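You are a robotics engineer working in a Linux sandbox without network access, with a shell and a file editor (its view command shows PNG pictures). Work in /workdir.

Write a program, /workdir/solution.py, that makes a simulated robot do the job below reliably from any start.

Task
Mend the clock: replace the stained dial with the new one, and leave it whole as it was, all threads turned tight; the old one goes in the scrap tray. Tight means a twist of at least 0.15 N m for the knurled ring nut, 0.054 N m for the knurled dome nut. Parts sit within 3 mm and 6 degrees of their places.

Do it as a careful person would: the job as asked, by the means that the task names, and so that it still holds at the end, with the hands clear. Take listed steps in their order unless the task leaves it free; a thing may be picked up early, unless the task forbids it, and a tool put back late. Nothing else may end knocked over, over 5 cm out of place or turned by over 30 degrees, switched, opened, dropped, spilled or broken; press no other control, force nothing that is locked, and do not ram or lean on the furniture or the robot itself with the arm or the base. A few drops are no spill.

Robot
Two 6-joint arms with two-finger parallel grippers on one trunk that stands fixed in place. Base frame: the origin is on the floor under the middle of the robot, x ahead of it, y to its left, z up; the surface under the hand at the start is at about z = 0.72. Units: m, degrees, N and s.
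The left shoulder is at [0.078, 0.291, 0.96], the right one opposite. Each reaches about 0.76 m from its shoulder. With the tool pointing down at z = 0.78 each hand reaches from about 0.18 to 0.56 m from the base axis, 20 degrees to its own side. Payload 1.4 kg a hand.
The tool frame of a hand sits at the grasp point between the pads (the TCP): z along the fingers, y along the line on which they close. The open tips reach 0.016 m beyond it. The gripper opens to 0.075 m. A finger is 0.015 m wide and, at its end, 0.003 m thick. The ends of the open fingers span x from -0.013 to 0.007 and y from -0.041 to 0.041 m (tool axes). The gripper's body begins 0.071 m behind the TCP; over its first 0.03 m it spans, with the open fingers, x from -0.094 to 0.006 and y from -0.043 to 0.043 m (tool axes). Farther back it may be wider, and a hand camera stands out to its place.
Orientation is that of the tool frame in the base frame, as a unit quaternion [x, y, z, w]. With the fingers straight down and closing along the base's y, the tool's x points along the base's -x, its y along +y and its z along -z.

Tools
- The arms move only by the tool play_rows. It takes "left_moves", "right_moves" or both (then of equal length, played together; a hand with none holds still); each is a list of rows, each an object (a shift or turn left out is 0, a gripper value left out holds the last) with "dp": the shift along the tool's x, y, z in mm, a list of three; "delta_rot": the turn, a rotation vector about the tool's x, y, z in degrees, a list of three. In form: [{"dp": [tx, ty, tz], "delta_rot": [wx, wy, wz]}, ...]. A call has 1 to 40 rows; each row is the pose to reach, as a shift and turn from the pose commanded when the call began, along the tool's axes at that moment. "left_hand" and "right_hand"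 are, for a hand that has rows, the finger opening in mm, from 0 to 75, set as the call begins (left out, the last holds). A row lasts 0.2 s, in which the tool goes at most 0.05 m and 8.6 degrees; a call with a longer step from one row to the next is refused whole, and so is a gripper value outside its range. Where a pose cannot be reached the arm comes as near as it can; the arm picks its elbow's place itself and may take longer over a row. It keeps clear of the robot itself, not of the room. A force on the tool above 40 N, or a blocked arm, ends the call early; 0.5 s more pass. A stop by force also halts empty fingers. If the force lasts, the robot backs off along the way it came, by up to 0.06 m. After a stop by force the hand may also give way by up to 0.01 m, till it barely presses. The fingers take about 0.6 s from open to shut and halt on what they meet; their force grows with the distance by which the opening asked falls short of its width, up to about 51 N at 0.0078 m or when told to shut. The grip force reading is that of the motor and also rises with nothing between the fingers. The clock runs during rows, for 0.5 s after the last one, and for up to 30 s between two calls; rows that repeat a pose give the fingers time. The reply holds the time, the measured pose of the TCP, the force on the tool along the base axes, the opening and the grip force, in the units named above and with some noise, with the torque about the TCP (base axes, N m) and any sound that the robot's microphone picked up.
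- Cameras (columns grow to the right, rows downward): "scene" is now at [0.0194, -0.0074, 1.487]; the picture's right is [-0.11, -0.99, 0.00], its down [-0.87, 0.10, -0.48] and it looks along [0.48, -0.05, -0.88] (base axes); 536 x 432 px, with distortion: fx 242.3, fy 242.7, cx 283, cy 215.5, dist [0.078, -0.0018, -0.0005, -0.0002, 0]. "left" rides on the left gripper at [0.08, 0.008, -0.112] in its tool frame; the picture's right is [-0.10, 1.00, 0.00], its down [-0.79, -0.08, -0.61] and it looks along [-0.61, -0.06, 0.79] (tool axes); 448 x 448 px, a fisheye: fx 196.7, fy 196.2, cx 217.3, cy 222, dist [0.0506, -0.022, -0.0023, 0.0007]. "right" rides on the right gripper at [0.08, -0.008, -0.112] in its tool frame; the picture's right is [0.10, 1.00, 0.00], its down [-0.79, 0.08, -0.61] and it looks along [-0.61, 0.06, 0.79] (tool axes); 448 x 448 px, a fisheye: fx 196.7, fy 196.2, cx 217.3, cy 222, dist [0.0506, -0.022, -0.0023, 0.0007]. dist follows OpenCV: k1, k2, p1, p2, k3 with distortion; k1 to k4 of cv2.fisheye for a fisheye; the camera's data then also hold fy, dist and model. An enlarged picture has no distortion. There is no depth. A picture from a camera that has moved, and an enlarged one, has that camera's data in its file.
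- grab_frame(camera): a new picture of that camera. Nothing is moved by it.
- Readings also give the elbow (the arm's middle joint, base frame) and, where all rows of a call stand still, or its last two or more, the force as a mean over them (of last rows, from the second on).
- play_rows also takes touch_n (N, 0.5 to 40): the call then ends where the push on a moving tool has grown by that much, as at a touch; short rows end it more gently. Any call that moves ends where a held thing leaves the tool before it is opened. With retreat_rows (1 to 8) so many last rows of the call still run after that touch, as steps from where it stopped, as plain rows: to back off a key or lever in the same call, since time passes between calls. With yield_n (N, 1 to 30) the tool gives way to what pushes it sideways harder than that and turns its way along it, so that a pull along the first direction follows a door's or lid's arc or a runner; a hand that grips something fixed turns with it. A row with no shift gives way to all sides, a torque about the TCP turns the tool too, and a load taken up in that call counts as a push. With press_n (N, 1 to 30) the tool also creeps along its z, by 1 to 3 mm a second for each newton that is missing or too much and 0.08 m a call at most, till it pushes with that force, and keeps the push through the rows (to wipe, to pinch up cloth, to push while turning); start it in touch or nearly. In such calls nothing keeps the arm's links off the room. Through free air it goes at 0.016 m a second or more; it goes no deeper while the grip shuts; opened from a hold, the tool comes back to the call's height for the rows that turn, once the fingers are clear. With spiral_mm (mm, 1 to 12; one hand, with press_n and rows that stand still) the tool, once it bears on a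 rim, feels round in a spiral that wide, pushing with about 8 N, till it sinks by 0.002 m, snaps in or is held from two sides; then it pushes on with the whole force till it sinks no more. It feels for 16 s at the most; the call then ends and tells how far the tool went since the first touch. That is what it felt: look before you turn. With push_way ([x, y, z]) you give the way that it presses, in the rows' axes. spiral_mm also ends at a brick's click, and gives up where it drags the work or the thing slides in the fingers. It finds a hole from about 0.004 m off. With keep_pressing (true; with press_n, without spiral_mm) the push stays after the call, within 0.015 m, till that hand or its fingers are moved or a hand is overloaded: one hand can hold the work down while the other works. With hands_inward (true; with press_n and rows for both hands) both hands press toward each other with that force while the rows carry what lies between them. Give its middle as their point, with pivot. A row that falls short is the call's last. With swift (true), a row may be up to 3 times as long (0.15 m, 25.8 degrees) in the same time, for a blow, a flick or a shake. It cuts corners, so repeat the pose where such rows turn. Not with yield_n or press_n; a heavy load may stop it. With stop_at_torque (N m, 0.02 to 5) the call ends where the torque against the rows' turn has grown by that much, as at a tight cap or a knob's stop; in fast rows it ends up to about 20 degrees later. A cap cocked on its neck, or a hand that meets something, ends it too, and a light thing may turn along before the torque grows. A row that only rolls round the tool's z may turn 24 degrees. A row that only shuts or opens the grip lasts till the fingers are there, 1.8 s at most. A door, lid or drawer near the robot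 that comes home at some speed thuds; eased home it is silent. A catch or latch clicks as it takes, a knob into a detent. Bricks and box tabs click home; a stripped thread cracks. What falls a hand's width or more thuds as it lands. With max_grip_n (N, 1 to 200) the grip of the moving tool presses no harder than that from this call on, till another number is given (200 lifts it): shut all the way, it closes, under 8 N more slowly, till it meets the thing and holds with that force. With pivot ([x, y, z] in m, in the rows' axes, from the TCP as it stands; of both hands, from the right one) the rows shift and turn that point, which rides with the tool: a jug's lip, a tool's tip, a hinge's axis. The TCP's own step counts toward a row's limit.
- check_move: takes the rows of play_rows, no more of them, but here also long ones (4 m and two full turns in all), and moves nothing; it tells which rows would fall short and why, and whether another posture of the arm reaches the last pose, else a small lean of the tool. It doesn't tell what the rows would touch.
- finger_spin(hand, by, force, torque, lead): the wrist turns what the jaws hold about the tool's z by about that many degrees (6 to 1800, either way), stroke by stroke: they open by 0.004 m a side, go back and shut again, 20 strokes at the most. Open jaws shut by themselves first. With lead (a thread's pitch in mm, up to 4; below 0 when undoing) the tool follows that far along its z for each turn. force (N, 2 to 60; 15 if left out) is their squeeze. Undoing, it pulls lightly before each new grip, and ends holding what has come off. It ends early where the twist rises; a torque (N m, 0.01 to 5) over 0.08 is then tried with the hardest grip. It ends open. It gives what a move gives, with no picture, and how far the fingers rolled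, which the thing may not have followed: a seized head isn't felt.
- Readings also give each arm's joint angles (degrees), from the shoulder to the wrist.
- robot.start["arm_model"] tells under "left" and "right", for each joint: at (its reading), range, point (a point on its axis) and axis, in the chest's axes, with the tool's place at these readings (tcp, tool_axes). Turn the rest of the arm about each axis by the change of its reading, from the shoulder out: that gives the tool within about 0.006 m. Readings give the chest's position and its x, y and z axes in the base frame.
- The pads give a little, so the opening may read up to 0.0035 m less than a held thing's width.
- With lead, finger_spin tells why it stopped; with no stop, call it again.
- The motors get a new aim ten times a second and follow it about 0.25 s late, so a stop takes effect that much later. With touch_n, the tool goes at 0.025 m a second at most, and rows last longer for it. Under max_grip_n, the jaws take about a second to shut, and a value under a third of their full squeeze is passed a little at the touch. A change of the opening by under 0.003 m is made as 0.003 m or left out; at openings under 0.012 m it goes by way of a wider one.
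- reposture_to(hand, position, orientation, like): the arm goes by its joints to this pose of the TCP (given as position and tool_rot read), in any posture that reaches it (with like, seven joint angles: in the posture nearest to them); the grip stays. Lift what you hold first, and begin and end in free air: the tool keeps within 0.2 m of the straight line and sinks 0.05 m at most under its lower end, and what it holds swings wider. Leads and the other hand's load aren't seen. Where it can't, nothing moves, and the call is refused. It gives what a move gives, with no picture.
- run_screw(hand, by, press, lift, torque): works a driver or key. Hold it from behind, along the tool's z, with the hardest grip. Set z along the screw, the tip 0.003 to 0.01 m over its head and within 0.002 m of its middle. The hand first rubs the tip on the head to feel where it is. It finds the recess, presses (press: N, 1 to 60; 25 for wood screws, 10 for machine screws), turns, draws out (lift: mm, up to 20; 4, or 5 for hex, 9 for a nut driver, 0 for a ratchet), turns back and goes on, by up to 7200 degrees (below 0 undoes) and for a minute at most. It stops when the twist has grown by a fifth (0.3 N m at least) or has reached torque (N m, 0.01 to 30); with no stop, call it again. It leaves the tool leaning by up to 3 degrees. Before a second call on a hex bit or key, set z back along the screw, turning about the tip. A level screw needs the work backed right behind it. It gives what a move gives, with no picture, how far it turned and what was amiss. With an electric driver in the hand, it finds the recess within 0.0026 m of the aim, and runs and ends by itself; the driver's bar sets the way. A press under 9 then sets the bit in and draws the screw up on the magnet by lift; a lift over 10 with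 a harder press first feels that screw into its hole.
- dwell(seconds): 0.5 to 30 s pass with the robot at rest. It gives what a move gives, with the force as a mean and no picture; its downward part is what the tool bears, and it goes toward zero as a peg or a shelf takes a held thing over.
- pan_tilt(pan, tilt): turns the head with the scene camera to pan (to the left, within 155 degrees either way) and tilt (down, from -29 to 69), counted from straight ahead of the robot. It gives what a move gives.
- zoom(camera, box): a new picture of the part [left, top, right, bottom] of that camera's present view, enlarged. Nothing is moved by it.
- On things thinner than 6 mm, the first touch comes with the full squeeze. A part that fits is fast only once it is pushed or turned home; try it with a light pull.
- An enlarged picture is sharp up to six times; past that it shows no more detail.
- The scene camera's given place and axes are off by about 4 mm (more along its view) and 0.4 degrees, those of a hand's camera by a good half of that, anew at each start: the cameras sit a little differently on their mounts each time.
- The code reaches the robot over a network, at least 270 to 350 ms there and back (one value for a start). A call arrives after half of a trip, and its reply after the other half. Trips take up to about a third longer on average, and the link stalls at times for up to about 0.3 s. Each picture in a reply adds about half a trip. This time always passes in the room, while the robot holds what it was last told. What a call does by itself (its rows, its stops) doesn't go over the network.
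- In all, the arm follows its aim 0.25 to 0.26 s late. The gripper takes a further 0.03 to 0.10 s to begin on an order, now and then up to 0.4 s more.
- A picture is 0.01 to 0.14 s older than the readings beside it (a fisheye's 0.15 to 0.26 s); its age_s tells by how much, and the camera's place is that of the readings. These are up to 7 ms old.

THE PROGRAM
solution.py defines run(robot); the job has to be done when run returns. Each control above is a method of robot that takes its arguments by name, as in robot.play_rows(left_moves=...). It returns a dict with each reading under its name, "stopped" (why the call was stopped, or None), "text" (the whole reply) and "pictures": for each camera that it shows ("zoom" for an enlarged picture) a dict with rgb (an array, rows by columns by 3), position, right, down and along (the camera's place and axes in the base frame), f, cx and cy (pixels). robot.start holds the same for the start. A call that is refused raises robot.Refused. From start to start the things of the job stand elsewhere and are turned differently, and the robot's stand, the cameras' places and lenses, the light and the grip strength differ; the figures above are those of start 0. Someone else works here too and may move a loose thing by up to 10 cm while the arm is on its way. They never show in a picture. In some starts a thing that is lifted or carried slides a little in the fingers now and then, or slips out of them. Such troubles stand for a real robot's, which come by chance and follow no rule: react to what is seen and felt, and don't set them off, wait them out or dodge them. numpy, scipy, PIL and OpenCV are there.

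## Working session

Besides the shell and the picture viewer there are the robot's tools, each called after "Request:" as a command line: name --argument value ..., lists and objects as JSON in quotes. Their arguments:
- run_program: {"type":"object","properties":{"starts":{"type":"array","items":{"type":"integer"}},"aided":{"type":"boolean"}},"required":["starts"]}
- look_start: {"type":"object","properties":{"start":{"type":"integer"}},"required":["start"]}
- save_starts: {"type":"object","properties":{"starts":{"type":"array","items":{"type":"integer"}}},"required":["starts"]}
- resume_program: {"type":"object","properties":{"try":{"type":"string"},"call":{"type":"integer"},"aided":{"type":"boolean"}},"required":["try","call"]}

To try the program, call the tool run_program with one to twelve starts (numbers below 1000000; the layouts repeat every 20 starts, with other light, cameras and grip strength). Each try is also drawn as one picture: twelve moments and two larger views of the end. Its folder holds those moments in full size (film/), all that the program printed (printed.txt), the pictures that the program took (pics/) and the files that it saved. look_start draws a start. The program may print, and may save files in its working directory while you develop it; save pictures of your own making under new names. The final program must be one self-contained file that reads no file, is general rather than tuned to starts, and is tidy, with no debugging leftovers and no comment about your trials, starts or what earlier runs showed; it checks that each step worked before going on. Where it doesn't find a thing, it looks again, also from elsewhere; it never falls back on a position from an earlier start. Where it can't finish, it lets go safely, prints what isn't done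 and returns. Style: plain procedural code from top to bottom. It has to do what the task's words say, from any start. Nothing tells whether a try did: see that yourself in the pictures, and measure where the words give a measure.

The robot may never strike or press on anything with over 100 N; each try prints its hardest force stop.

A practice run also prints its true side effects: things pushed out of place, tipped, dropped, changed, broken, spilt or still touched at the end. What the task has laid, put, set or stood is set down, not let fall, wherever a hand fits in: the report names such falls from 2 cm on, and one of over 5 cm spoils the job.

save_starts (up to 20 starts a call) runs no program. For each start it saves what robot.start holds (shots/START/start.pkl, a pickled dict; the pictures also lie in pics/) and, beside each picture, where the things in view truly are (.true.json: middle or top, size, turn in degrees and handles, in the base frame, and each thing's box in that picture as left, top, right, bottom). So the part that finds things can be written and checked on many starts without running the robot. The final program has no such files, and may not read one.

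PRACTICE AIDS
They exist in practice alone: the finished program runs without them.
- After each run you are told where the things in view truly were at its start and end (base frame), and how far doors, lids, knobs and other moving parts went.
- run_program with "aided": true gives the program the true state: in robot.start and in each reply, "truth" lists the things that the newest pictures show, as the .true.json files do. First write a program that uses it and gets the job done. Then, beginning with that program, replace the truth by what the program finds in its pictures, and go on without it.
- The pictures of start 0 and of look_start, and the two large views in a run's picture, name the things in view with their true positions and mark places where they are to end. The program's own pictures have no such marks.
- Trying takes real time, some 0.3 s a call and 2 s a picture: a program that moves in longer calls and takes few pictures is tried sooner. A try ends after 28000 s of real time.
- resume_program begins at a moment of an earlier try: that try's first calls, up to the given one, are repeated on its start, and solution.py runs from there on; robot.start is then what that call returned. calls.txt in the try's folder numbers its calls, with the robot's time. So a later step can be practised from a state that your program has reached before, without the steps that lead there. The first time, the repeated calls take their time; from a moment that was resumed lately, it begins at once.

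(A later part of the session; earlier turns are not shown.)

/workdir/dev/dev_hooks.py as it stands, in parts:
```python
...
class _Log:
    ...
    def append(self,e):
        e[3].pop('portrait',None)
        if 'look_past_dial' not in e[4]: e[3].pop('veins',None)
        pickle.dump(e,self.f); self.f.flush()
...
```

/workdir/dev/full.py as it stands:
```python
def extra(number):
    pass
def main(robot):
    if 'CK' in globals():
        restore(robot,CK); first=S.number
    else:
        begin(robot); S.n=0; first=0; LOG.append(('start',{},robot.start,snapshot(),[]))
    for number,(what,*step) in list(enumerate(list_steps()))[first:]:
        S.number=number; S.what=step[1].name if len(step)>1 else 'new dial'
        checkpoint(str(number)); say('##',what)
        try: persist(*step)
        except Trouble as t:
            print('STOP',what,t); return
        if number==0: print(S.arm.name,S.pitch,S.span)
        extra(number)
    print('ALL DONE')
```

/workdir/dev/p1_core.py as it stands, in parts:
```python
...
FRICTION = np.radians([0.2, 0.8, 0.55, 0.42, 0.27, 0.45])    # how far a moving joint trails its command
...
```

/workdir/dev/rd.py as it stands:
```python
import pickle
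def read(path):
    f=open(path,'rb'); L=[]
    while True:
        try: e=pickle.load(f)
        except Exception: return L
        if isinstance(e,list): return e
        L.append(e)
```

```bash
cd /workdir/dev; cat > t13.py <<'E'
from off import *
import sys
for d in sorted(glob.glob('/workdir/runs/039_*')):
    L=read(d+'/log.pkl'); X=[];Y=[]
    hand=L[-1][3]['arm'].name
    for e in L:
        if e[0]!='play_rows' or hand+'_moves' not in e[1]: continue
        if not ({'home','travel','rise'}&set(e[4])): continue
        a=e[3]['arms'][hand]; X.append(a.lean); Y.append(np.degrees(a.q-a.want))
    X=np.array(X);Y=np.array(Y)
    fit=np.array([np.polyfit(X[:,j],Y[:,j],1) for j in range(6)])
    print(d[-3:],hand,'friction',np.degrees(FRICTION)-fit[:,0],'resid',(Y-X*fit[:,0]-fit[:,1]).std(0),'err',np.degrees(a.error).round(1))
    if d.endswith('103'):
        for e in L:
            if e[0]=='play_rows' and 530<e[3]['n']<552:
                a=e[3]['arms'][hand]; print('   ',e[3]['n'],e[4][-3],len(e[1]['left_moves']),'want',np.degrees(a.want).round(1),'lean',a.lean.round(1),'q-want',np.degrees(a.q-a.want).round(1))
    del L
E
python3 t13.py
```

```text
103 left friction [0.17 0.78 0.39 0.2  0.17 0.3 ] resid [0.14 0.35 0.65 0.46 0.2  0.3 ] err [-0.8  0.5  0.   3.3  0.5  0.8]
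    533 home 6 want [28.6 61.8 49.6 64.9 89.6 30.7] lean [ 0.1  1.   1.  -1.  -1.   1. ] q-want [ 0.1  0.  -0.6  0.5  0.2  0.1]
    535 home 4 want [28.6 61.3 50.7 64.3 89.6 30.9] lean [ 0.1  1.   1.  -1.  -1.   1. ] q-want [ 0.1  0.3  0.1 -0.4  0.1  0.1]
    537 home 4 want [28.6 61.1 51.1 64.  89.6 30.8] lean [ 0.6  1.   1.  -1.  -0.8  0.5] q-want [-0.   0.4 -0.9  0.3 -0.   0.2]
    539 home 4 want [28.5 61.2 51.  64.  89.5 30.8] lean [ 0.   1.   1.  -1.  -1.   0.5] q-want [ 0.   0.4  0.1 -0.2 -0.1  0.2]
    541 home 4 want [28.5 61.1 51.2 64.  89.5 30.8] lean [-0.2  1.   1.  -1.  -1.   0.4] q-want [ 0.   0.1  1.  -0.5 -0.1  0. ]
    543 home 4 want [28.6 61.  51.4 63.9 89.5 30.8] lean [ 0.1  1.   1.  -1.  -0.5  0.9] q-want [-0.   0.2  1.  -0.7 -0.2  0.1]
    545 home 4 want [28.6 60.9 51.5 63.9 89.5 30.9] lean [ 0.2  1.   1.  -1.  -0.4  1. ] q-want [ 0.2 -0.4  0.3 -0.2  0.   0.1]
    547 lower 3 want [28.7 61.4 51.7 63.2 89.6 30.9] lean [ 1.   1.   1.  -1.  -0.1  0.8] q-want [ 0.1 -0.9  0.3 -0.1 -0.1  0.2]
    548 lower 6 want [28.5 60.2 53.8 62.3 89.6 30.7] lean [-0.7 -0.2  1.  -1.  -0.1 -0.9] q-want [ 0.   0.1 -0.6  0.8  0.  -0.3]
    549 lower 3 want [28.7 61.7 52.1 62.5 89.6 30.9] lean [ 1.   1.  -1.   0.2 -0.1  0.8] q-want [-0.  -0.2 -1.2  1.1  0.1 -0.2]
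    550 lower 6 want [28.8 60.3 54.6 61.5 89.6 31. ] lean [ 1.  -0.1  1.  -1.  -0.1  1. ] q-want [-0.1  0.  -0.7  0.7  0.  -0.1]
    551 lower 3 want [28.7 61.9 52.5 62.  89.6 30.9] lean [ 0.4  1.  -1.   1.  -0.1  0.4] q-want [-0.1 -0.6 -0.4  0.6 -0.  -0.1]
104 right friction [0.23 0.76 0.42 0.2  0.22 0.3 ] resid [0.17 0.22 0.22 0.24 0.18 0.38] err [-0.1  0.4  0.1  1.7  0.8 -0.6]
106 right friction [0.22 0.73 0.44 0.35 0.13 0.24] resid [0.25 0.27 0.29 0.29 0.17 0.37] err [-0.6  0.1 -0.1  0.3 -0.2  0.7]
111 right friction [0.24 0.86 0.52 0.38 0.19 0.24] resid [0.11 0.23 0.37 0.32 0.21 0.33] err [-1.   0.6  0.   2.2  0.6 -1. ]
112 right friction [0.23 0.83 0.52 0.35 0.16 0.3 ] resid [0.14 0.23 0.35 0.3  0.16 0.31] err [-0.8  0.1  0.   0.1  1.2  2.1]
113 right friction [0.18 0.85 0.43 0.31 0.19 0.27] resid [0.13 0.28 0.42 0.34 0.15 0.27] err [-1.4  0.5  0.   3.2  0.8  1.9]
114 right friction [0.26 0.73 0.48 0.23 0.21 0.3 ] resid [0.09 0.21 0.37 0.38 0.15 0.27] err [ 0.6 -0.1  0.1 -0.3  1.6 -2.7]
115 right friction [0.28 0.77 0.51 0.3  0.13 0.33] resid [0.12 0.24 0.35 0.29 0.14 0.3 ] err [-1.6  0.2  0.5  1.8 -4.3  1.7]
116 right friction [0.25 0.71 0.51 0.37 0.17 0.36] resid [0.15 0.24 0.31 0.3  0.22 0.38] err [ 0.5  0.1 -0.1 -0.1  1.4 -2.5]
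118 right friction [0.24 0.85 0.45 0.3  0.26 0.28] resid [0.08 0.23 0.43 0.32 0.12 0.23] err [-0.1  0.3  0.2  2.3  0.5  0.9]
119 right friction [0.18 0.77 0.5  0.32 0.21 0.27] resid [0.21 0.24 0.3  0.31 0.2  0.4 ] err [ 0.6 -0.6  0.3 -2.   1.1  1.4]
123 left friction [0.2  0.77 0.45 0.25 0.2  0.34] resid [0.11 0.28 0.51 0.42 0.17 0.33] err [-0.7  0.4  0.1  3.   0.6  1. ]
```

```bash
cd /workdir/dev; wc -l p*.py full.py; cat p1.py p2.py
```

```text
  316 p1_core.py
  400 p2_vis.py
  216 p3_scene.py
  336 p4_work.py
  206 p5_dial.py
  226 p6_back.py
   87 p7_main.py
   16 full.py
 1803 totalcat: p1.py: No such file or directory
cat: p2.py: No such file or directory
```

```bash
cd /workdir/dev; cat p1_core.py; cat full.py; cat mk.sh
```

```text
"""Mend the onyx clock: swap the stained dial for the new one and put nuts and hands back."""
from contextlib import suppress
from itertools import product
from types import SimpleNamespace

import cv2
import numpy as np
from numpy.linalg import inv, norm
from scipy.optimize import least_squares
from scipy.spatial.transform import Rotation
from scipy.special import erf

MM = 0.001
TABLE = 0.72
SLAB = 30 * MM                # height of the case's top over the table
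PLATE = 3 * MM                # height of a dial's face over what it lies on
MOUNTED = TABLE + SLAB + PLATE      # base z of a dial's face on the clock
JOINTS = [0, 1, 3, 4, 5, 6]                                  # the moving ones of the seven read
FRICTION = np.radians([0.2, 0.8, 0.55, 0.42, 0.27, 0.45])    # how far a moving joint trails its command
STIFFNESS = np.array([80, 80, 80, 10, 10, 10])               # of the joints, N m per radian
DOUBT = np.r_[np.radians([1, 1, 1, 2, 2, 2]), 8 * MM, 8 * MM, 4 * MM]      # usual size of an arm's errors and offset

S = SimpleNamespace()


class Trouble(Exception):
    """A step can't be finished."""


# ---------------------------------------------------------------- frames

def frame(rotation=np.eye(3), origin=(0, 0, 0)):
    pose = np.eye(4)
    pose[:3, :3], pose[:3, 3] = rotation, origin
    return pose


def shift(x=0.0, y=0.0, z=0.0):
    return frame(origin=(x, y, z))


def turn(x=0.0, y=0.0, z=0.0):
    """Rotation by a rotation vector in degrees."""
    return frame(Rotation.from_rotvec([x, y, z], degrees=True).as_matrix())


def twist(six):
    return frame(cv2.Rodrigues(np.array(six[:3], float))[0], six[3:6])


def apply(pose, points):
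    return np.asarray(points, float) @ pose[:3, :3].T + pose[:3, 3]


def rotvec(matrix):
    return Rotation.from_matrix(matrix[:3, :3]).as_rotvec()


def wrap(degrees):
    return (degrees + 180) % 360 - 180


def heading(pose):
    """Direction of a frame's y axis about the vertical, 0 along the base's y, in degrees."""
    return np.degrees(np.arctan2(-pose[0, 1], pose[1, 1]))


def tilt_of(pose):
    """Angle between a frame's z axis and the vertical, in degrees."""
    return np.degrees(np.arcsin(min(norm(pose[:2, 2]), 1)))


def level(x, y, z, yaw=0.0):
    return shift(x, y, z) @ turn(z=yaw)


def raised(pose, z):
    return shift(z=z - pose[2, 3]) @ pose


def blend(a, b, share):
    rotation = cv2.Rodrigues(rotvec(b[:3, :3] @ a[:3, :3].T) * share)[0] @ a[:3, :3]
    return frame(rotation, a[:3, 3] + (b[:3, 3] - a[:3, 3]) * share)


DOWN = frame(np.diag([-1.0, 1.0, -1.0]))      # fingers down, camera on the -x side
TIP = shift(1 * MM, 0, 16 * MM)               # middle of the fingers' flat ends, in the tool frame
BULK = MM * np.array([(x, side * y, z) for side in (1, -1) for x, y, z in        # outline of a hand, from TIP
                      ((0, 16, 0), (-20, 26, -32), (6, 26, -32), (-95, 43, -87), (6, 43, -87),
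                       (98, 25, -125), (70, 25, -105), (-95, 43, -160))])


# ---------------------------------------------------------------- arms

def read_pose(reply, hand):
    return frame(Rotation.from_quat(reply[hand + "_tool_rot"]).as_matrix(), reply[hand + "_position"])


def camera_pose(picture):
    axes = np.array([picture["right"], picture["down"], picture["along"]]).T
    return frame(Rotation.from_matrix(axes).as_matrix(), picture["position"])


def make_arm(start, hand):
    """Kinematics and running state of one arm. All its poses are those of the finger ends."""
    model = start["arm_model"][hand]
    chest = np.array(start["chest position"])
    axes = np.array(model["axis"])[JOINTS]
    tool = frame(Rotation.from_matrix(np.array(model["tool_axes"]).T).as_matrix(), chest + model["tcp"])
    arm = SimpleNamespace(name=hand, zero=np.radians(model["at"])[JOINTS], rest=tool @ TIP,
                          limits=np.radians(model["range"])[JOINTS],
                          points=chest + np.array(model["point"])[JOINTS],
                          axes=axes / norm(axes, axis=1)[:, None])
    arm.q = arm.zero.copy()           # joint angles as read
    arm.want = arm.zero.copy()        # joint angles as asked for
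    arm.lean = np.zeros(6)            # share of each joint's friction that its command makes up for
    arm.aim = arm.zero.copy()         # joint angles as commanded
    arm.error = np.zeros(6)           # true joint angles less those read
    arm.offset = np.zeros(3)          # places as the head sees them less those that the joints give
    arm.eye = inv(arm.rest) @ camera_pose(start["pictures"][hand])
    arm.gap = start[hand + "_finger_gap"]
    arm.held = None                   # pose of a carried thing, from the finger ends
    arm.refuge = None                 # where to lay that thing if its step fails
    return arm


def forward(arm, q, with_jacobian=False):
    pose, axes, points = shift(*arm.offset), [], []
    for axis, point, angle in zip(arm.axes, arm.points, q - arm.zero):
        axes.append(pose[:3, :3] @ axis)
        points.append(apply(pose, point))
        rotation = cv2.Rodrigues(axis * angle)[0]
        pose = pose @ frame(rotation, point - rotation @ point)
    pose = pose @ arm.rest
    if with_jacobian:
        return pose, np.vstack([np.cross(axes, pose[:3, 3] - np.array(points)).T, np.array(axes).T])
    return pose


def miss(goal, pose):
    return np.r_[goal[:3, 3] - pose[:3, 3], cv2.Rodrigues(goal[:3, :3] @ pose[:3, :3].T)[0].ravel()]


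def inverse(arm, goal, seed):
    """Joint angles near the seed that give the goal, or None."""
    q = seed.copy()
    for _ in range(30):
        pose, jacobian = forward(arm, q, True)
        error = miss(goal, pose)
        if np.abs(error).max() < 2e-5:
            return q
        step = np.linalg.solve(jacobian.T @ jacobian + 1e-6 * np.eye(6), jacobian.T @ error)
        q += step * min(1.0, 0.5 / np.abs(step).max())
    return None


def slack(arm, q):
    """Degrees left to the nearest joint limit."""
    return np.degrees(np.minimum(q - arm.limits[:, 0], arm.limits[:, 1] - q).min())


def where(arm):
    return forward(arm, arm.q + arm.error)


def call(name, **arguments):
    """Run a robot control and take over its readings."""
    reply = getattr(S.robot, name)(**arguments)
    if "left_position" in reply:
        S.reply = reply
        S.heard += "".join(row for row in reply["text"].splitlines() if row.startswith("heard"))
        for arm in S.arms.values():
            q = np.radians(reply[arm.name + "_joint angles"])[JOINTS]
            pose, jacobian = forward(arm, q, True)
            weight = np.array([18, 18, 18, 1, 1, 1])
            rows = np.vstack([jacobian * weight[:, None], 1.6 * np.eye(6)])
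            error = miss(shift(*arm.offset) @ read_pose(reply, arm.name) @ TIP, pose) * weight
            arm.q = q + np.linalg.lstsq(rows, np.r_[error, np.zeros(6)], rcond=None)[0]
            arm.gap = reply[arm.name + "_finger_gap"]
    return reply


def play(arm, path, gap=None, **options):
    """Go through a list of joint angles, with commands that lead the joints by their friction; gap is in m."""
    if min(slack(arm, q) for q in path) < 1.5:
        raise Trouble("a pose is beyond the %s arm's reach" % arm.name)
    if gap is not None:
        options[arm.name + "_hand"] = float(np.clip(gap / MM, 0, 75))
    for first in range(0, len(path), 40):
        origin = inv(forward(arm, arm.aim) @ inv(TIP))
        rows = options[arm.name + "_moves"] = []
        for q in path[first:first + 40]:
            arm.lean = np.clip(arm.lean + (q - arm.want) / np.radians(0.15), -1, 1)
            arm.want = q
            step = origin @ forward(arm, q + arm.lean * FRICTION) @ inv(TIP)
            rows.append({"dp": (step[:3, 3] / MM).tolist(), "delta_rot": np.degrees(rotvec(step)).tolist()})
        try:
            reply = call("play_rows", **options)
        except S.robot.Refused as refusal:
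            arm.want, arm.lean = arm.aim.copy(), np.zeros(6)
            raise Trouble("a move is refused: %s" % refusal) from None
        arm.aim = arm.want + arm.lean * FRICTION
        if reply["stopped"] or "out of reach" in reply["text"]:
            arm.aim, arm.want, arm.lean = arm.q.copy(), arm.q.copy(), np.zeros(6)
            if "torque grew" not in (reply["stopped"] or ""):
                raise Trouble(reply["stopped"] or "a pose is beyond the %s arm's reach" % arm.name)
            break
    return reply


def line(arm, goals, step=30 * MM, spin=6.5):
    """Joint angles to ask for along straight lines through true poses."""
    q = arm.want + arm.error
    pose, path = forward(arm, q), []
    for goal in goals:
        error = miss(goal, pose)
        count = int(max(1, np.ceil(norm(error[:3]) / step), np.ceil(np.degrees(norm(error[3:])) / spin)))
        for i in range(count):
            q = inverse(arm, blend(pose, goal, (i + 1) / count), q)
            if q is None:
                raise Trouble("a pose is beyond the %s arm's reach" % arm.name)
            path.append(q - arm.error)
        pose = goal
    return path


def move(arm, *goals, gap=None, step=30 * MM, spin=6.5, **options):
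    return play(arm, line(arm, goals, step, spin), gap, **options)


def fingers(arm, gap, rows=4, **options):
    return play(arm, [arm.want] * rows, gap, **options)


def press(arm, newtons):
    """Push straight down from where the hand stands, by leading each joint as far as it gives."""
    give = -newtons * forward(arm, arm.q + arm.error, True)[1][2] / STIFFNESS
    start = arm.want - arm.q
    return play(arm, [arm.q + start + (give - start) * share for share in np.linspace(0, 1, 7)[1:]])


def posture(arm, goal):
    """Joint angles as read for a true pose, with room to spare at the limits, or None."""
    bulk = apply(goal, BULK)
    out = apply(goal, (0, 0, -0.2))[:2] - arm.points[0][:2]
    if norm(out) > 0.6 or ((bulk[:, 0] < 0.19) & (bulk[:, 2] < 0.885)).any():       # too far, or in the robot's stand
        return None
    q = np.radians([0.0, 50, 80, 55, 90, 0])
    q[0] = np.arctan2(out[1], out[0]) * arm.axes[0][2]
    pose, jacobian = forward(arm, q, True)
    q[5] = miss(goal, pose)[3:] @ jacobian[3:, 5]
    q = inverse(arm, goal, q) if slack(arm, q) > -20 else None
    if q is None:
        return None
    q = np.radians(wrap(np.degrees(q))) - arm.error
    return q if slack(arm, q) > 5 and q[2] + arm.error[2] > np.radians(24) else None


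def travel(arm, goal, gap=None, pace=1.0, load=np.eye(4), **options):
    """Rise, then go to a pose by the joints without dipping on the way; a load, given in the hand, stays level."""
    last = posture(arm, goal)
    if last is None:
        raise Trouble("a pose is beyond the %s arm's reach" % arm.name)
    rise(arm)
    first = arm.want
    ends = [forward(arm, q + arm.error) @ load for q in (first, last)]
    floor = min(end[2, 3] for end in ends)
    size = max(norm(ends[0][:3, 3] - ends[1][:3, 3]) / 0.03, np.degrees(np.abs(last - first).max()) / 9)
    path = []
    for share in np.linspace(0, 1, int(size / pace) + 4)[1:-1]:
        q = first + (last - first) * (1 - np.cos(share * np.pi)) / 2 + arm.error
        pose = forward(arm, q) @ load
        if pose[2, 2] > 0:
            pose = level(*pose[:3, 3], heading(pose))
        better = inverse(arm, raised(pose, max(floor, pose[2, 3])) @ inv(load), q)
        path.append((q if better is None or slack(arm, better - arm.error) < 2 else better) - arm.error)
    return play(arm, path + [last], gap, swift=True, **options)


def rest(arm):
    """Put the hand beside the robot, where it hides nothing."""
    side = np.sign(arm.points[0][1])
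    goal = level(0.25, side * 0.40, 0.89, side * 25) @ DOWN
    if norm(miss(goal, where(arm))[:3]) > 0.04:
        travel(arm, goal, gap=75 * MM)


def make_way(arm):
    for other in S.arms.values():
        if other is not arm:
            rest(other)


def stand_back():
    """Clear the head's view of the table."""
    make_way(None)
    S.overview = None


def gripping(arm):
    return arm.gap > 1.5 * MM and S.reply[arm.name + "_grip_force"] > 10


def pull_up(arm):
    """The force with which the hand pulls upward; below 0 it presses down."""
    return -S.reply[arm.name + "_force"][2]


def twisting(arm):
    """The torque about the tool's own axis, without its sign."""
    return abs(np.dot(S.reply[arm.name + "_torque"], forward(arm, arm.q)[:3, 2]))


def learn_sag(arm, gain):
    """Shift later commands by a share of what the free arm has just fallen short."""
    arm.aim = arm.aim + gain * (arm.q - arm.want)
def extra(number):
    pass
def main(robot):
    if 'CK' in globals():
        restore(robot,CK); first=S.number
    else:
        begin(robot); S.n=0; first=0; LOG.append(('start',{},robot.start,snapshot(),[]))
    for number,(what,*step) in list(enumerate(list_steps()))[first:]:
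        S.number=number; S.what=step[1].name if len(step)>1 else 'new dial'
        checkpoint(str(number)); say('##',what)
        try: persist(*step)
        except Trouble as t:
            print('STOP',what,t); return
        if number==0: print(S.arm.name,S.pitch,S.span)
        extra(number)
    print('ALL DONE')
#!/bin/sh
cd /workdir/dev; cat p[0-9]_*.py dev_hooks.py e_common.py $1 > ../solution.py; python3 -m py_compile ../solution.py; date
```

```bash
cd /workdir/dev; cat p2_vis.py
```

```text
# ---------------------------------------------------------------- pictures

def project(picture, points):
    """Pixels of points given in the camera's frame."""
    points = np.atleast_2d(points)
    model = picture.get("model")
    if model == "fisheye":
        radius = norm(points[:, :2], axis=1) + 1e-12
        angle = np.arctan2(radius, points[:, 2])
        flat = points[:, :2] * (angle * np.polyval([*picture["dist"][::-1], 1], angle ** 2) / radius)[:, None]
    else:
        flat = points[:, :2] / np.maximum(points[:, 2:], 1e-3)
    if model == "radial":
        k1, k2, p1, p2, k3 = picture["dist"]
        u, v = flat.T
        r2 = u * u + v * v
        gain = np.polyval([k3, k2, k1, 1], r2)
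        flat = np.c_[u * gain + 2 * p1 * u * v + p2 * (r2 + 2 * u * u),
                     v * gain + p1 * (r2 + 2 * v * v) + 2 * p2 * u * v]
    return flat * [picture["f"], picture.get("fy", picture["f"])] + [picture["cx"], picture["cy"]]


def sample(picture, pose, points, image=None):
    """The picture's values at a grid of points, given in a frame whose pose in the camera is known."""
    pixels = project(picture, apply(pose, points.reshape(-1, 3))).astype(np.float32)
    pixels = np.clip(pixels, -9, 9999).reshape(points.shape[:-1] + (2,))
    return cv2.remap(picture["rgb"] if image is None else image, pixels[..., 0], pixels[..., 1],
                     cv2.INTER_CUBIC, borderMode=cv2.BORDER_REPLICATE)


def grid(half, cell, z=0.0):
    """A square of points around the origin, x to the right and y up."""
    count = int(round(half / cell))
    steps = np.arange(-count, count + 1) * cell
    x, y = np.meshgrid(steps, -steps)
    return np.dstack([x, y, np.full_like(x, z)])


def ring(radius, z=0.0, count=24):
    angle = np.arange(count) * 2 * np.pi / count
    return np.c_[radius * np.cos(angle), radius * np.sin(angle), np.full(count, z)]


def zoom(camera, points):
    """An enlarged picture that holds these points of the camera's frame, or None if they are out of view."""
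    whole = S.lenses[camera]
    size = np.array(whole["rgb"].shape[1::-1])
    pixels = project(whole, points)
    middle = (pixels.min(0) + pixels.max(0)) / 2
    half = np.maximum(np.ptp(pixels, axis=0) / 2, size / 16)
    low, high = np.maximum(middle - half, 0), np.minimum(middle + half, size)
    if (high - low).min() < 20:
        return None
    try:
        return call("zoom", camera=camera, box=[int(round(v)) for v in (*low, *high)])["pictures"]["zoom"]
    except S.robot.Refused:
        return None


# ---------------------------------------------------------------- the dial's pose from its print
# A dial's frame lies in the middle of its face, with y toward the 12 and z out of the face.

def ink(grey, size):
    """How much darker than their surroundings thin marks are."""
    grey = grey.astype(np.float32)
    ground = cv2.morphologyEx(grey, cv2.MORPH_CLOSE, cv2.getStructuringElement(cv2.MORPH_ELLIPSE, (size, size)))
    return (ground - grey) / (ground + 20)


def draw_face():
    """Ticks, numerals and pin hole, at 0.5 mm a pixel."""
    face = np.zeros((1001, 1001), np.uint8)
    for minute in range(60):
        out = np.array([np.sin(minute * np.pi / 30), -np.cos(minute * np.pi / 30)])
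        inner, width = (418, 7.5) if minute % 5 == 0 else (440, 2.5)
        side = np.array([out[1], -out[0]]) * width
        corners = 500 + np.array([out * inner + side, out * 470 + side, out * 470 - side, out * inner - side])
        cv2.fillConvexPoly(face, np.round(corners).astype(np.int32), 255)
        numeral = str(minute // 5 or 12) if minute % 5 == 0 else ""
        for i, digit in enumerate(numeral):
            x, y = 500 + out * 341 + [(i - (len(numeral) - 1) / 2) * 60 - 33, 36]
            cv2.putText(face, digit, (int(x), int(y)), cv2.FONT_HERSHEY_SIMPLEX, 3.3, 255, 13)
    cv2.circle(face, (500, 720), 32, 160, -1)
    return cv2.resize(face, (201, 201), interpolation=cv2.INTER_AREA).astype(np.float32) / 255


FACE = draw_face()


def match_face(picture, pose, span, yaws, scales):
    """Search the print around a guess of the dial's pose in the camera; gives the best pose and its score."""
    cell = 0.5 * MM
    red = cv2.GaussianBlur(picture["rgb"][..., 0], (0, 0), max(0.3, 0.4 * cell * picture["f"] / norm(pose[:3, 3])))
    view = cv2.GaussianBlur(ink(sample(picture, pose, grid(0.05 + span, cell), red), 9), (0, 0), 1.6)
    face = cv2.GaussianBlur(FACE, (0, 0), 1.6)
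    radius = norm(grid(0.05, cell), axis=2)
    best = (-1.0, 0, 1, (0, 0))
    for scale in scales:
        mask = ((radius > 0.017 * scale) & (radius < 0.0485 * scale)).astype(np.float32)
        spread = cv2.matchTemplate(view * view, mask, cv2.TM_CCORR)
        spread -= cv2.matchTemplate(view, mask, cv2.TM_CCORR) ** 2 / mask.sum()
        spread = np.sqrt(np.maximum(spread, 0) + 0.5)
        for yaw in yaws:
            pattern = cv2.warpAffine(face, cv2.getRotationMatrix2D((100, 100), float(yaw), scale), (201, 201))
            pattern = (pattern - (pattern * mask).sum() / mask.sum()) * mask
            _, score, _, at = cv2.minMaxLoc(cv2.matchTemplate(view, pattern / norm(pattern), cv2.TM_CCORR) / spread)
            best = max(best, (score, yaw, scale, at))
    score, yaw, scale, at = best
    middle = (view.shape[0] - 201) / 2
    pose = pose @ level((at[0] - middle) * cell, (middle - at[1]) * cell, 0, yaw)
    pose[:3, 3] /= scale
    return pose, score


def peak(scores):
    """Height of the highest inner peak and its offset from the middle, to a fraction of a cell."""
    _, top, _, (x, y) = cv2.minMaxLoc(scores)
    if not (0 < x < scores.shape[1] - 1 and 0 < y < scores.shape[0] - 1):
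        return 0.0, 0.0, 0.0
    dx, dy = (0.5 * (a - c) / (a - 2 * b + c - 1e-9) for a, b, c in (scores[y, x - 1:x + 2], scores[y - 1:y + 2, x]))
    return top, x + dx - (scores.shape[1] - 1) / 2, y + dy - (scores.shape[0] - 1) / 2


def fit_ticks(picture, guess, stiffness=3.0):
    """Refine a dial's pose in the camera on its ticks; gives the pose and how many ticks agree with it."""
    middle, cell, minute = 44.5 * MM, 0.15 * MM, np.pi / 30
    blur = 1.414 * max(0.25 * MM, 0.8 * norm(guess[:3, 3]) / picture["f"])

    def bar(at, low, high):
        return 0.5 * (erf((at - low * MM) / blur) - erf((at - high * MM) / blur))

    along, across = np.arange(-75, 76) * minute / 30 * middle, middle + np.arange(-26, 27) * cell
    group = np.outer(bar(across, 41.8, 47), bar(along, -0.75, 0.75))
    for k in (-2, -1, 1, 2):
        group += np.outer(bar(across, 44, 47), bar(along - k * minute * middle, -0.25, 0.25))
    group = group.astype(np.float32)
    angles, radii = np.arange(-120, 1921) * minute / 30, middle + np.arange(-46, 47) * cell
    band = np.dstack([np.outer(radii, np.sin(angles)), np.outer(radii, np.cos(angles)), np.zeros((93, 2041))])
    red, pose = picture["rgb"][..., 0].astype(np.float32), guess
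    for wide, high, single, tolerance in ((20, 18, False, 1.5), (14, 10, False, 0.7), (7, 6, True, 0.3), (5, 5, True, 0.3)):
        strip = ink(cv2.GaussianBlur(sample(picture, pose, band, red), (0, 0), 1.0), 21)
        model, seen, weight = [], [], []
        for k in range(1, 60) if single else range(5, 60, 5):
            pattern = group if not single else group[:, 62:89] if k % 5 == 0 else group[:, 92:119]
            column, reach = (k + 4) * 30, pattern.shape[1] // 2 + wide
            window = strip[20 - high:73 + high, column - reach:column + reach + 1]
            score, dx, dy = peak(cv2.matchTemplate(window, pattern, cv2.TM_CCOEFF_NORMED))
            if score > (0.72 if single else 0.5):
                angle, radius = (k + dx / 30) * minute, middle + dy * cell
                model.append([middle * np.sin(k * minute), middle * np.cos(k * minute), 0])
                seen.append([radius * np.sin(angle), radius * np.cos(angle), 0])
                weight.append([1.0 if k % 5 == 0 else 0.6])
        if len(model) < 4:
            return guess, 0
        pixels = project(picture, apply(pose, seen))

        def residuals(six):
            trial = pose @ twist(six)
            return np.r_[((project(picture, apply(trial, model)) - pixels) * weight).ravel(),
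                         miss(trial, guess)[3:] * stiffness]

        fit = least_squares(residuals, np.zeros(6), loss="cauchy", f_scale=tolerance, x_scale=[20, 20, 20, 1, 1, 1])
        pose = pose @ twist(fit.x)
    return pose, int((norm(fit.fun[:-3].reshape(-1, 2), axis=1) < 0.6).sum())


def track_dial(picture, guess, span):
    wide = span > 10 * MM
    pose, score = match_face(picture, guess, span, range(-9, 10, 3) if wide else (-3, 0, 3),
                             (0.94, 0.97, 1, 1.03, 1.06) if wide else (0.98, 1, 1.02))
    return fit_ticks(picture, pose) if score > 0.3 else (guess, 0)


def see_dial(arm, dial, span=8 * MM):
    """Pose of a dial in the frame of the finger ends, as the hand's camera sees it near the expected place."""
    for reach in (span, span + 30 * MM):
        guess = inv(where(arm) @ arm.eye) @ dial
        picture = zoom(arm.name, apply(guess, ring(48 * MM + 0.7 * reach)))
        if picture is not None:
            pose, ticks = track_dial(picture, guess, reach)
            if ticks >= 15:
                return arm.eye @ pose
    return None


def trust(arm, pose):
    """Take this as the true pose of the finger ends, by the smallest errors and offset that explain it."""
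    for _ in range(6):
        now, jacobian = forward(arm, arm.q + arm.error, True)
        rows = np.c_[jacobian, np.eye(6, 3)]
        causes = DOUBT * (np.linalg.pinv(rows * DOUBT) @ (miss(pose, now) + rows @ np.r_[arm.error, arm.offset]))
        arm.error, arm.offset = causes[:6], causes[6:]


def look(arm, dial, span=8 * MM):
    """Correct the arm's reckoning on a dial that should be about this near to where it is expected."""
    seen = see_dial(arm, dial, span)
    if seen is None:
        raise Trouble("the dial is out of sight")
    say('   look n%d' % S.n, (inv(dial) @ where(arm) @ seen)[:3, 3] / MM, np.degrees(rotvec(inv(dial) @ where(arm) @ seen)))
    if norm(miss(dial, where(arm) @ seen)[:2]) > span + 8 * MM:
        raise Trouble("the dial has been moved")
    trust(arm, dial @ inv(seen))


def find_finger_end(arm, picture, side):
    """Where the inner front corner of an open finger's end appears in the plane of the ends, or None."""
    cell, half = 0.1 * MM, 18 * MM
    corner = np.array([6 * MM, side * arm.gap / 2, 0])
    points = grid(half, cell)[..., [1, 0, 2]] * [1, side, 1]       # front at the top, inner face at the left
    light = np.log(sample(picture, inv(arm.eye) @ shift(*corner), points).max(axis=2) + np.float32(10))
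    light = cv2.GaussianBlur(light, (0, 0), 1.5)
    darker_x, darker_y = (np.clip(-cv2.Sobel(light, cv2.CV_32F, *axis), -0.5, 0.5) for axis in ((1, 0), (0, 1)))
    slope = 0.305 + (arm.gap / 2 + 3 * MM - side * arm.eye[1, 3]) / (73 * MM)
    edges = [(darker_x, [(row, 0) for row in range(12, 80, 2)]),
             (darker_y, [(0, column) for column in range(14, 27, 2)]),
             ((darker_y * slope - darker_x) / np.hypot(1, slope),
              [(row, int(round(28 + row * slope))) for row in range(10, 60, 2)])]
    inner, front, outer = (np.mean([image[100 + r:261 + r, 100 + c:261 + c] for r, c in spots], axis=0)
                           for image, spots in edges)
    score, dx, dy = peak(np.cbrt(np.maximum(inner, 0) * np.maximum(front, 0) * np.maximum(cv2.dilate(outer, np.ones((5, 5))), 0)))
    return corner + [-dy * cell, side * dx * cell, 0] if score > 0.12 else None


def see_finger_end(arm, side):
    picture = zoom(arm.name, apply(inv(arm.eye) @ shift(3 * MM, side * arm.gap / 2), ring(12 * MM)))
    return None if picture is None else find_finger_end(arm, picture, side)


def calibrate_eye(arm):
    """Find where the hand's camera truly sits, from the ends of the wide open fingers."""
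    corners = [see_finger_end(arm, side) for side in (1, -1)]
    if corners[0] is None or corners[1] is None:
        return False
    scale = norm(corners[0] - corners[1]) / arm.gap
    camera = arm.eye[:3, 3]
    front = camera + (np.mean(corners, axis=0) - camera) / scale
    correction = [6 * MM, 0, 0] - front
    if norm(correction) > 18 * MM:
        return False
    arm.eye = shift(*correction) @ arm.eye
    return True


# ---------------------------------------------------------------- nuts and hands from their outlines
# A part's frame lies in the middle of its underside, with z up and y along a hand's blade.

def make_part(name, seat, rims, bore, blade=(), lead=0.0, tight=0.0):
    """Sizes in mm: rims are (radius, height) from the bottom up, a blade is (half width, length) from the hub out."""
    edge = [(side * x, y, 1.0) for side in (1, -1) for x, y in blade[::side]]
    return SimpleNamespace(name=name, seat=seat * MM, rims=np.array(rims) * MM, bore=bore * MM, edge=np.array(edge) * MM,
                           width=2 * rims[0][0] * MM, height=rims[-1][1] * MM, blade=blade[-1][1] * MM if blade else 0.0,
                           lead=lead * MM, tight=tight, spot=None, pose=None, handled=False, threaded=None)


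def make_parts():
    """The loose parts in the order in which they come off."""
    return [make_part("dome nut", 25, [(6.9, 0), (6.9, 7.5), (4.1, 12)], 0, lead=0.7, tight=0.054),
            make_part("minute hand", 17, [(6.3, 0), (6.3, 8)], 2.7, [(2.2, 0), (3.4, 32), (0, 45)]),
            make_part("hour hand", 8, [(7.7, 0), (7.7, 8)], 3.9, [(2.8, 0), (4.6, 22), (0, 31)]),
            make_part("ring nut", 0, [(12, 0), (12, 7)], 5.6, lead=1.0, tight=0.15)]


def goldness(rgb):
    return (np.minimum(rgb[..., 0], rgb[..., 1]) - rgb[..., 2]) / (rgb.mean(axis=-1) + 20)


def tone(part, rgb):
    """A picture in which the part is brighter than what lies around it."""
    rgb = rgb.astype(np.float32)
    if part.blade:
        return -np.log(rgb.max(axis=-1) + 12)
    return np.log((rgb[..., 0] + 12) / (rgb[..., 2] + 12))


def slopes(image, blur):
    image = cv2.GaussianBlur(image, (0, 0), blur)
    return np.dstack([cv2.Sobel(image, cv2.CV_32F, *axis) for axis in ((1, 0), (0, 1))]) * np.float32(blur * 0.313)


def outline(part, eye, yaw, cell):
    """The part's shadow on the plane of its underside, as a lamp in the eye's place would cast it."""
    half = int(round((max(part.blade, part.width / 2 + part.height) + 3 * MM) / cell))

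    def cast(points):
        flat = eye[:2] + (points[:, :2] - eye[:2]) * eye[2] / (eye[2] - points[:, 2:])
        return np.round((flat * [1, -1] / cell + half) * 16).astype(np.int32)

    def filled(corners):
        return cv2.fillPoly(np.zeros((2 * half + 1, 2 * half + 1), np.uint8), [corners], 255, cv2.LINE_AA, 4)

    mask = filled(cv2.convexHull(cast(np.vstack([ring(*rim, 40) for rim in part.rims]))))
    if part.blade:
        mask = np.maximum(mask, filled(cast(apply(turn(z=yaw), part.edge))))
    if part.bore:
        mask = np.minimum(mask, 255 - np.minimum(*(filled(cast(ring(part.bore, z, 40))) for z in (0, part.height))))
    return mask.astype(np.float32) / 255


def match_part(picture, part, pose, span, yaws, cell):
    """Search a part's outline around a guess of its pose in the camera; gives the best pose and a score up to 1."""
    blur = max(1.3, 0.8 * norm(pose[:3, 3]) / picture["f"] / cell)
    patterns = [slopes(outline(part, inv(pose)[:3, 3], yaw, cell), blur) for yaw in yaws]
    half = (len(patterns[0]) // 2 + round(span / cell)) * cell
    edges = slopes(tone(part, sample(picture, pose, grid(half, cell))), blur)
    edges /= norm(edges, axis=2, keepdims=True) + 0.2
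    found = [peak(cv2.matchTemplate(edges, pattern, cv2.TM_CCORR) / norm(pattern, axis=2).sum()) for pattern in patterns]
    best = int(np.argmax([score for score, _, _ in found]))
    score, dx, dy = found[best]
    return pose @ level(dx * cell, -dy * cell, 0, yaws[best]), score


def fit_part(picture, part, pose, span, swing):
    """Find a part within this distance and so many degrees of a guess, first roughly and then finely."""
    pose, _ = match_part(picture, part, pose, span, np.arange(-swing, swing + 1, 3) if part.blade else [0], 0.6 * MM)
    return match_part(picture, part, pose, 2 * MM, np.arange(-3, 3.1, 0.5) if part.blade else [0], 0.2 * MM)


def likeness(part, span, picture, pose, before=()):
    """For each mm around a pose in the camera: how well the part's shape explains what stands out, and at which yaw.

    What stands out is judged against the plain ground, or against an earlier picture and pose if these are given.
    """
    yaws, maps = range(0, 360, 6) if part.blade else [0], []
    shapes = [outline(part, inv(pose)[:3, 3], yaw, MM) for yaw in yaws]
    points = grid(span + len(shapes[0]) // 2 * MM, MM / 2)
    rgb = cv2.blur(sample(picture, pose, points), (2, 2))[::2, ::2].copy()
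    ground = cv2.blur(sample(*before, points), (2, 2))[::2, ::2] if before else cv2.medianBlur(rgb, 45)
    odd = np.log((rgb + np.float32(12)) / (ground + np.float32(12)))
    odd -= np.median(odd, axis=(0, 1))
    odd = np.clip(3 * (-odd.max(axis=2) if part.blade else odd[..., 0] - np.minimum(odd[..., 2], 0)), 0, 1)
    for shape in shapes:
        near = cv2.dilate(np.float32(shape > 0), cv2.getStructuringElement(cv2.MORPH_ELLIPSE, (11, 11)))
        if part.blade:
            cv2.circle(near, (len(near) // 2,) * 2, int(part.bore / MM) + 1, 0, -1)
        shape = (shape - (shape * near).sum() / near.sum()) * near
        a, aa, ab = (cv2.matchTemplate(image, pattern, cv2.TM_CCORR)
                     for image, pattern in ((odd, near), (odd ** 2, near), (odd, shape / norm(shape))))
        maps.append(ab / np.sqrt(np.maximum(aa - a * a / near.sum(), 0) + 0.02 * near.sum()))
    return np.max(maps, axis=0), np.take(yaws, np.argmax(maps, axis=0))


def see_part(arm, part, pose, span, swing, least):
    """Pose of a part in the frame of the finger ends, as the hand's camera sees it near the expected pose, or None."""
    guess = inv(where(arm) @ arm.eye) @ pose
    around = [ring(part.width / 2 + span + 4 * MM, z) + (0, y, 0) for z, y in ((0, 0), (part.height, 0), (0, part.blade))]
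    picture = zoom(arm.name, apply(guess, np.vstack(around)))
    if picture is None:
        return None
    found, score = fit_part(picture, part, guess, span, swing)
    say('   see', part.name, 'n%d %.2f' % (S.n, score), (inv(guess) @ found)[:2, 3] / MM, '%.1f' % heading(inv(guess) @ found), 'like 0')
    return arm.eye @ found if score > least else None


# ---------------------------------------------------------------- the bare case from the veins of its onyx

VEINED = 66 * MM              # half the side of the case's flat top


def veins(picture, top, half):
    """The orange veins as seen from above at 1 mm a pixel; top is the pose of the case's top in the camera."""
    rgb = cv2.blur(sample(picture, top, grid(half, MM / 3)).astype(np.float32), (3, 3))[::3, ::3] + 12
    return np.log(rgb[..., 0] / rgb[..., 1])


def match_veins(picture, top, span, dial=None):
    """Search the learnt veins, as far as they show beside a held dial; gives a score and the top's pose."""
    free = np.ones(grid(VEINED + span, MM).shape[:2], np.float32)
    if dial is not None:
        points, eye = apply(inv(dial) @ top, grid(VEINED + span, MM)), inv(dial)[:3, 3]
        free *= points[..., :2] @ eye[:2] > 0
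        for z in (-PLATE, 9 * MM):
            crossing = eye + (points - eye) * (z - eye[2]) / (points[..., 2:] - eye[2])
            free *= np.abs(crossing[..., :2]).max(axis=2) > 58 * MM
    known = (norm(grid(VEINED, MM), axis=2) > 12 * MM).astype(np.float32)
    view, learnt = veins(picture, top, VEINED + span) * free, S.veins * known
    count, a, aa, b, bb, ab = (cv2.matchTemplate(image, pattern, cv2.TM_CCORR) for image, pattern in (
        (free, known), (view, known), (view ** 2, known), (free, learnt), (free, learnt ** 2), (view, learnt)))
    count = np.maximum(count, 1)
    spread = np.maximum(aa - a * a / count, 0) * np.maximum(bb - b * b / count, 0)
    score, dx, dy = peak((ab - a * b / count) / np.sqrt(spread + 6))
    return score, top @ shift(dx * MM, -dy * MM)


def look_past_dial(arm, span):
    """Correct the reckoning of an arm that holds a dial over the bare case; tells whether the case was seen."""
    true_top = S.clock @ shift(z=-PLATE)
    top, dial = inv(where(arm) @ arm.eye) @ true_top, inv(arm.eye) @ arm.held
    picture = zoom(arm.name, apply(top, ring(0.1)))
    if picture is None:
        return False
    for reach, rise, swing in ((span, 5 * MM, 1.5), (5 * MM, 1.5 * MM, 0.5)):
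        score, top = max((match_veins(picture, top @ level(0, 0, i * rise, j * swing), reach, dial)
                          for i in range(-2, 3) for j in range(-2, 3)), key=lambda found: found[0])
    say('   veins n%d %.2f' % (S.n, score), (inv(true_top) @ where(arm) @ arm.eye @ top)[:3, 3] / MM, '%.1f' % heading(inv(true_top) @ where(arm) @ arm.eye @ top))
    if score > 0.6:
        trust(arm, true_top @ inv(arm.eye @ top))
    return score > 0.6
```

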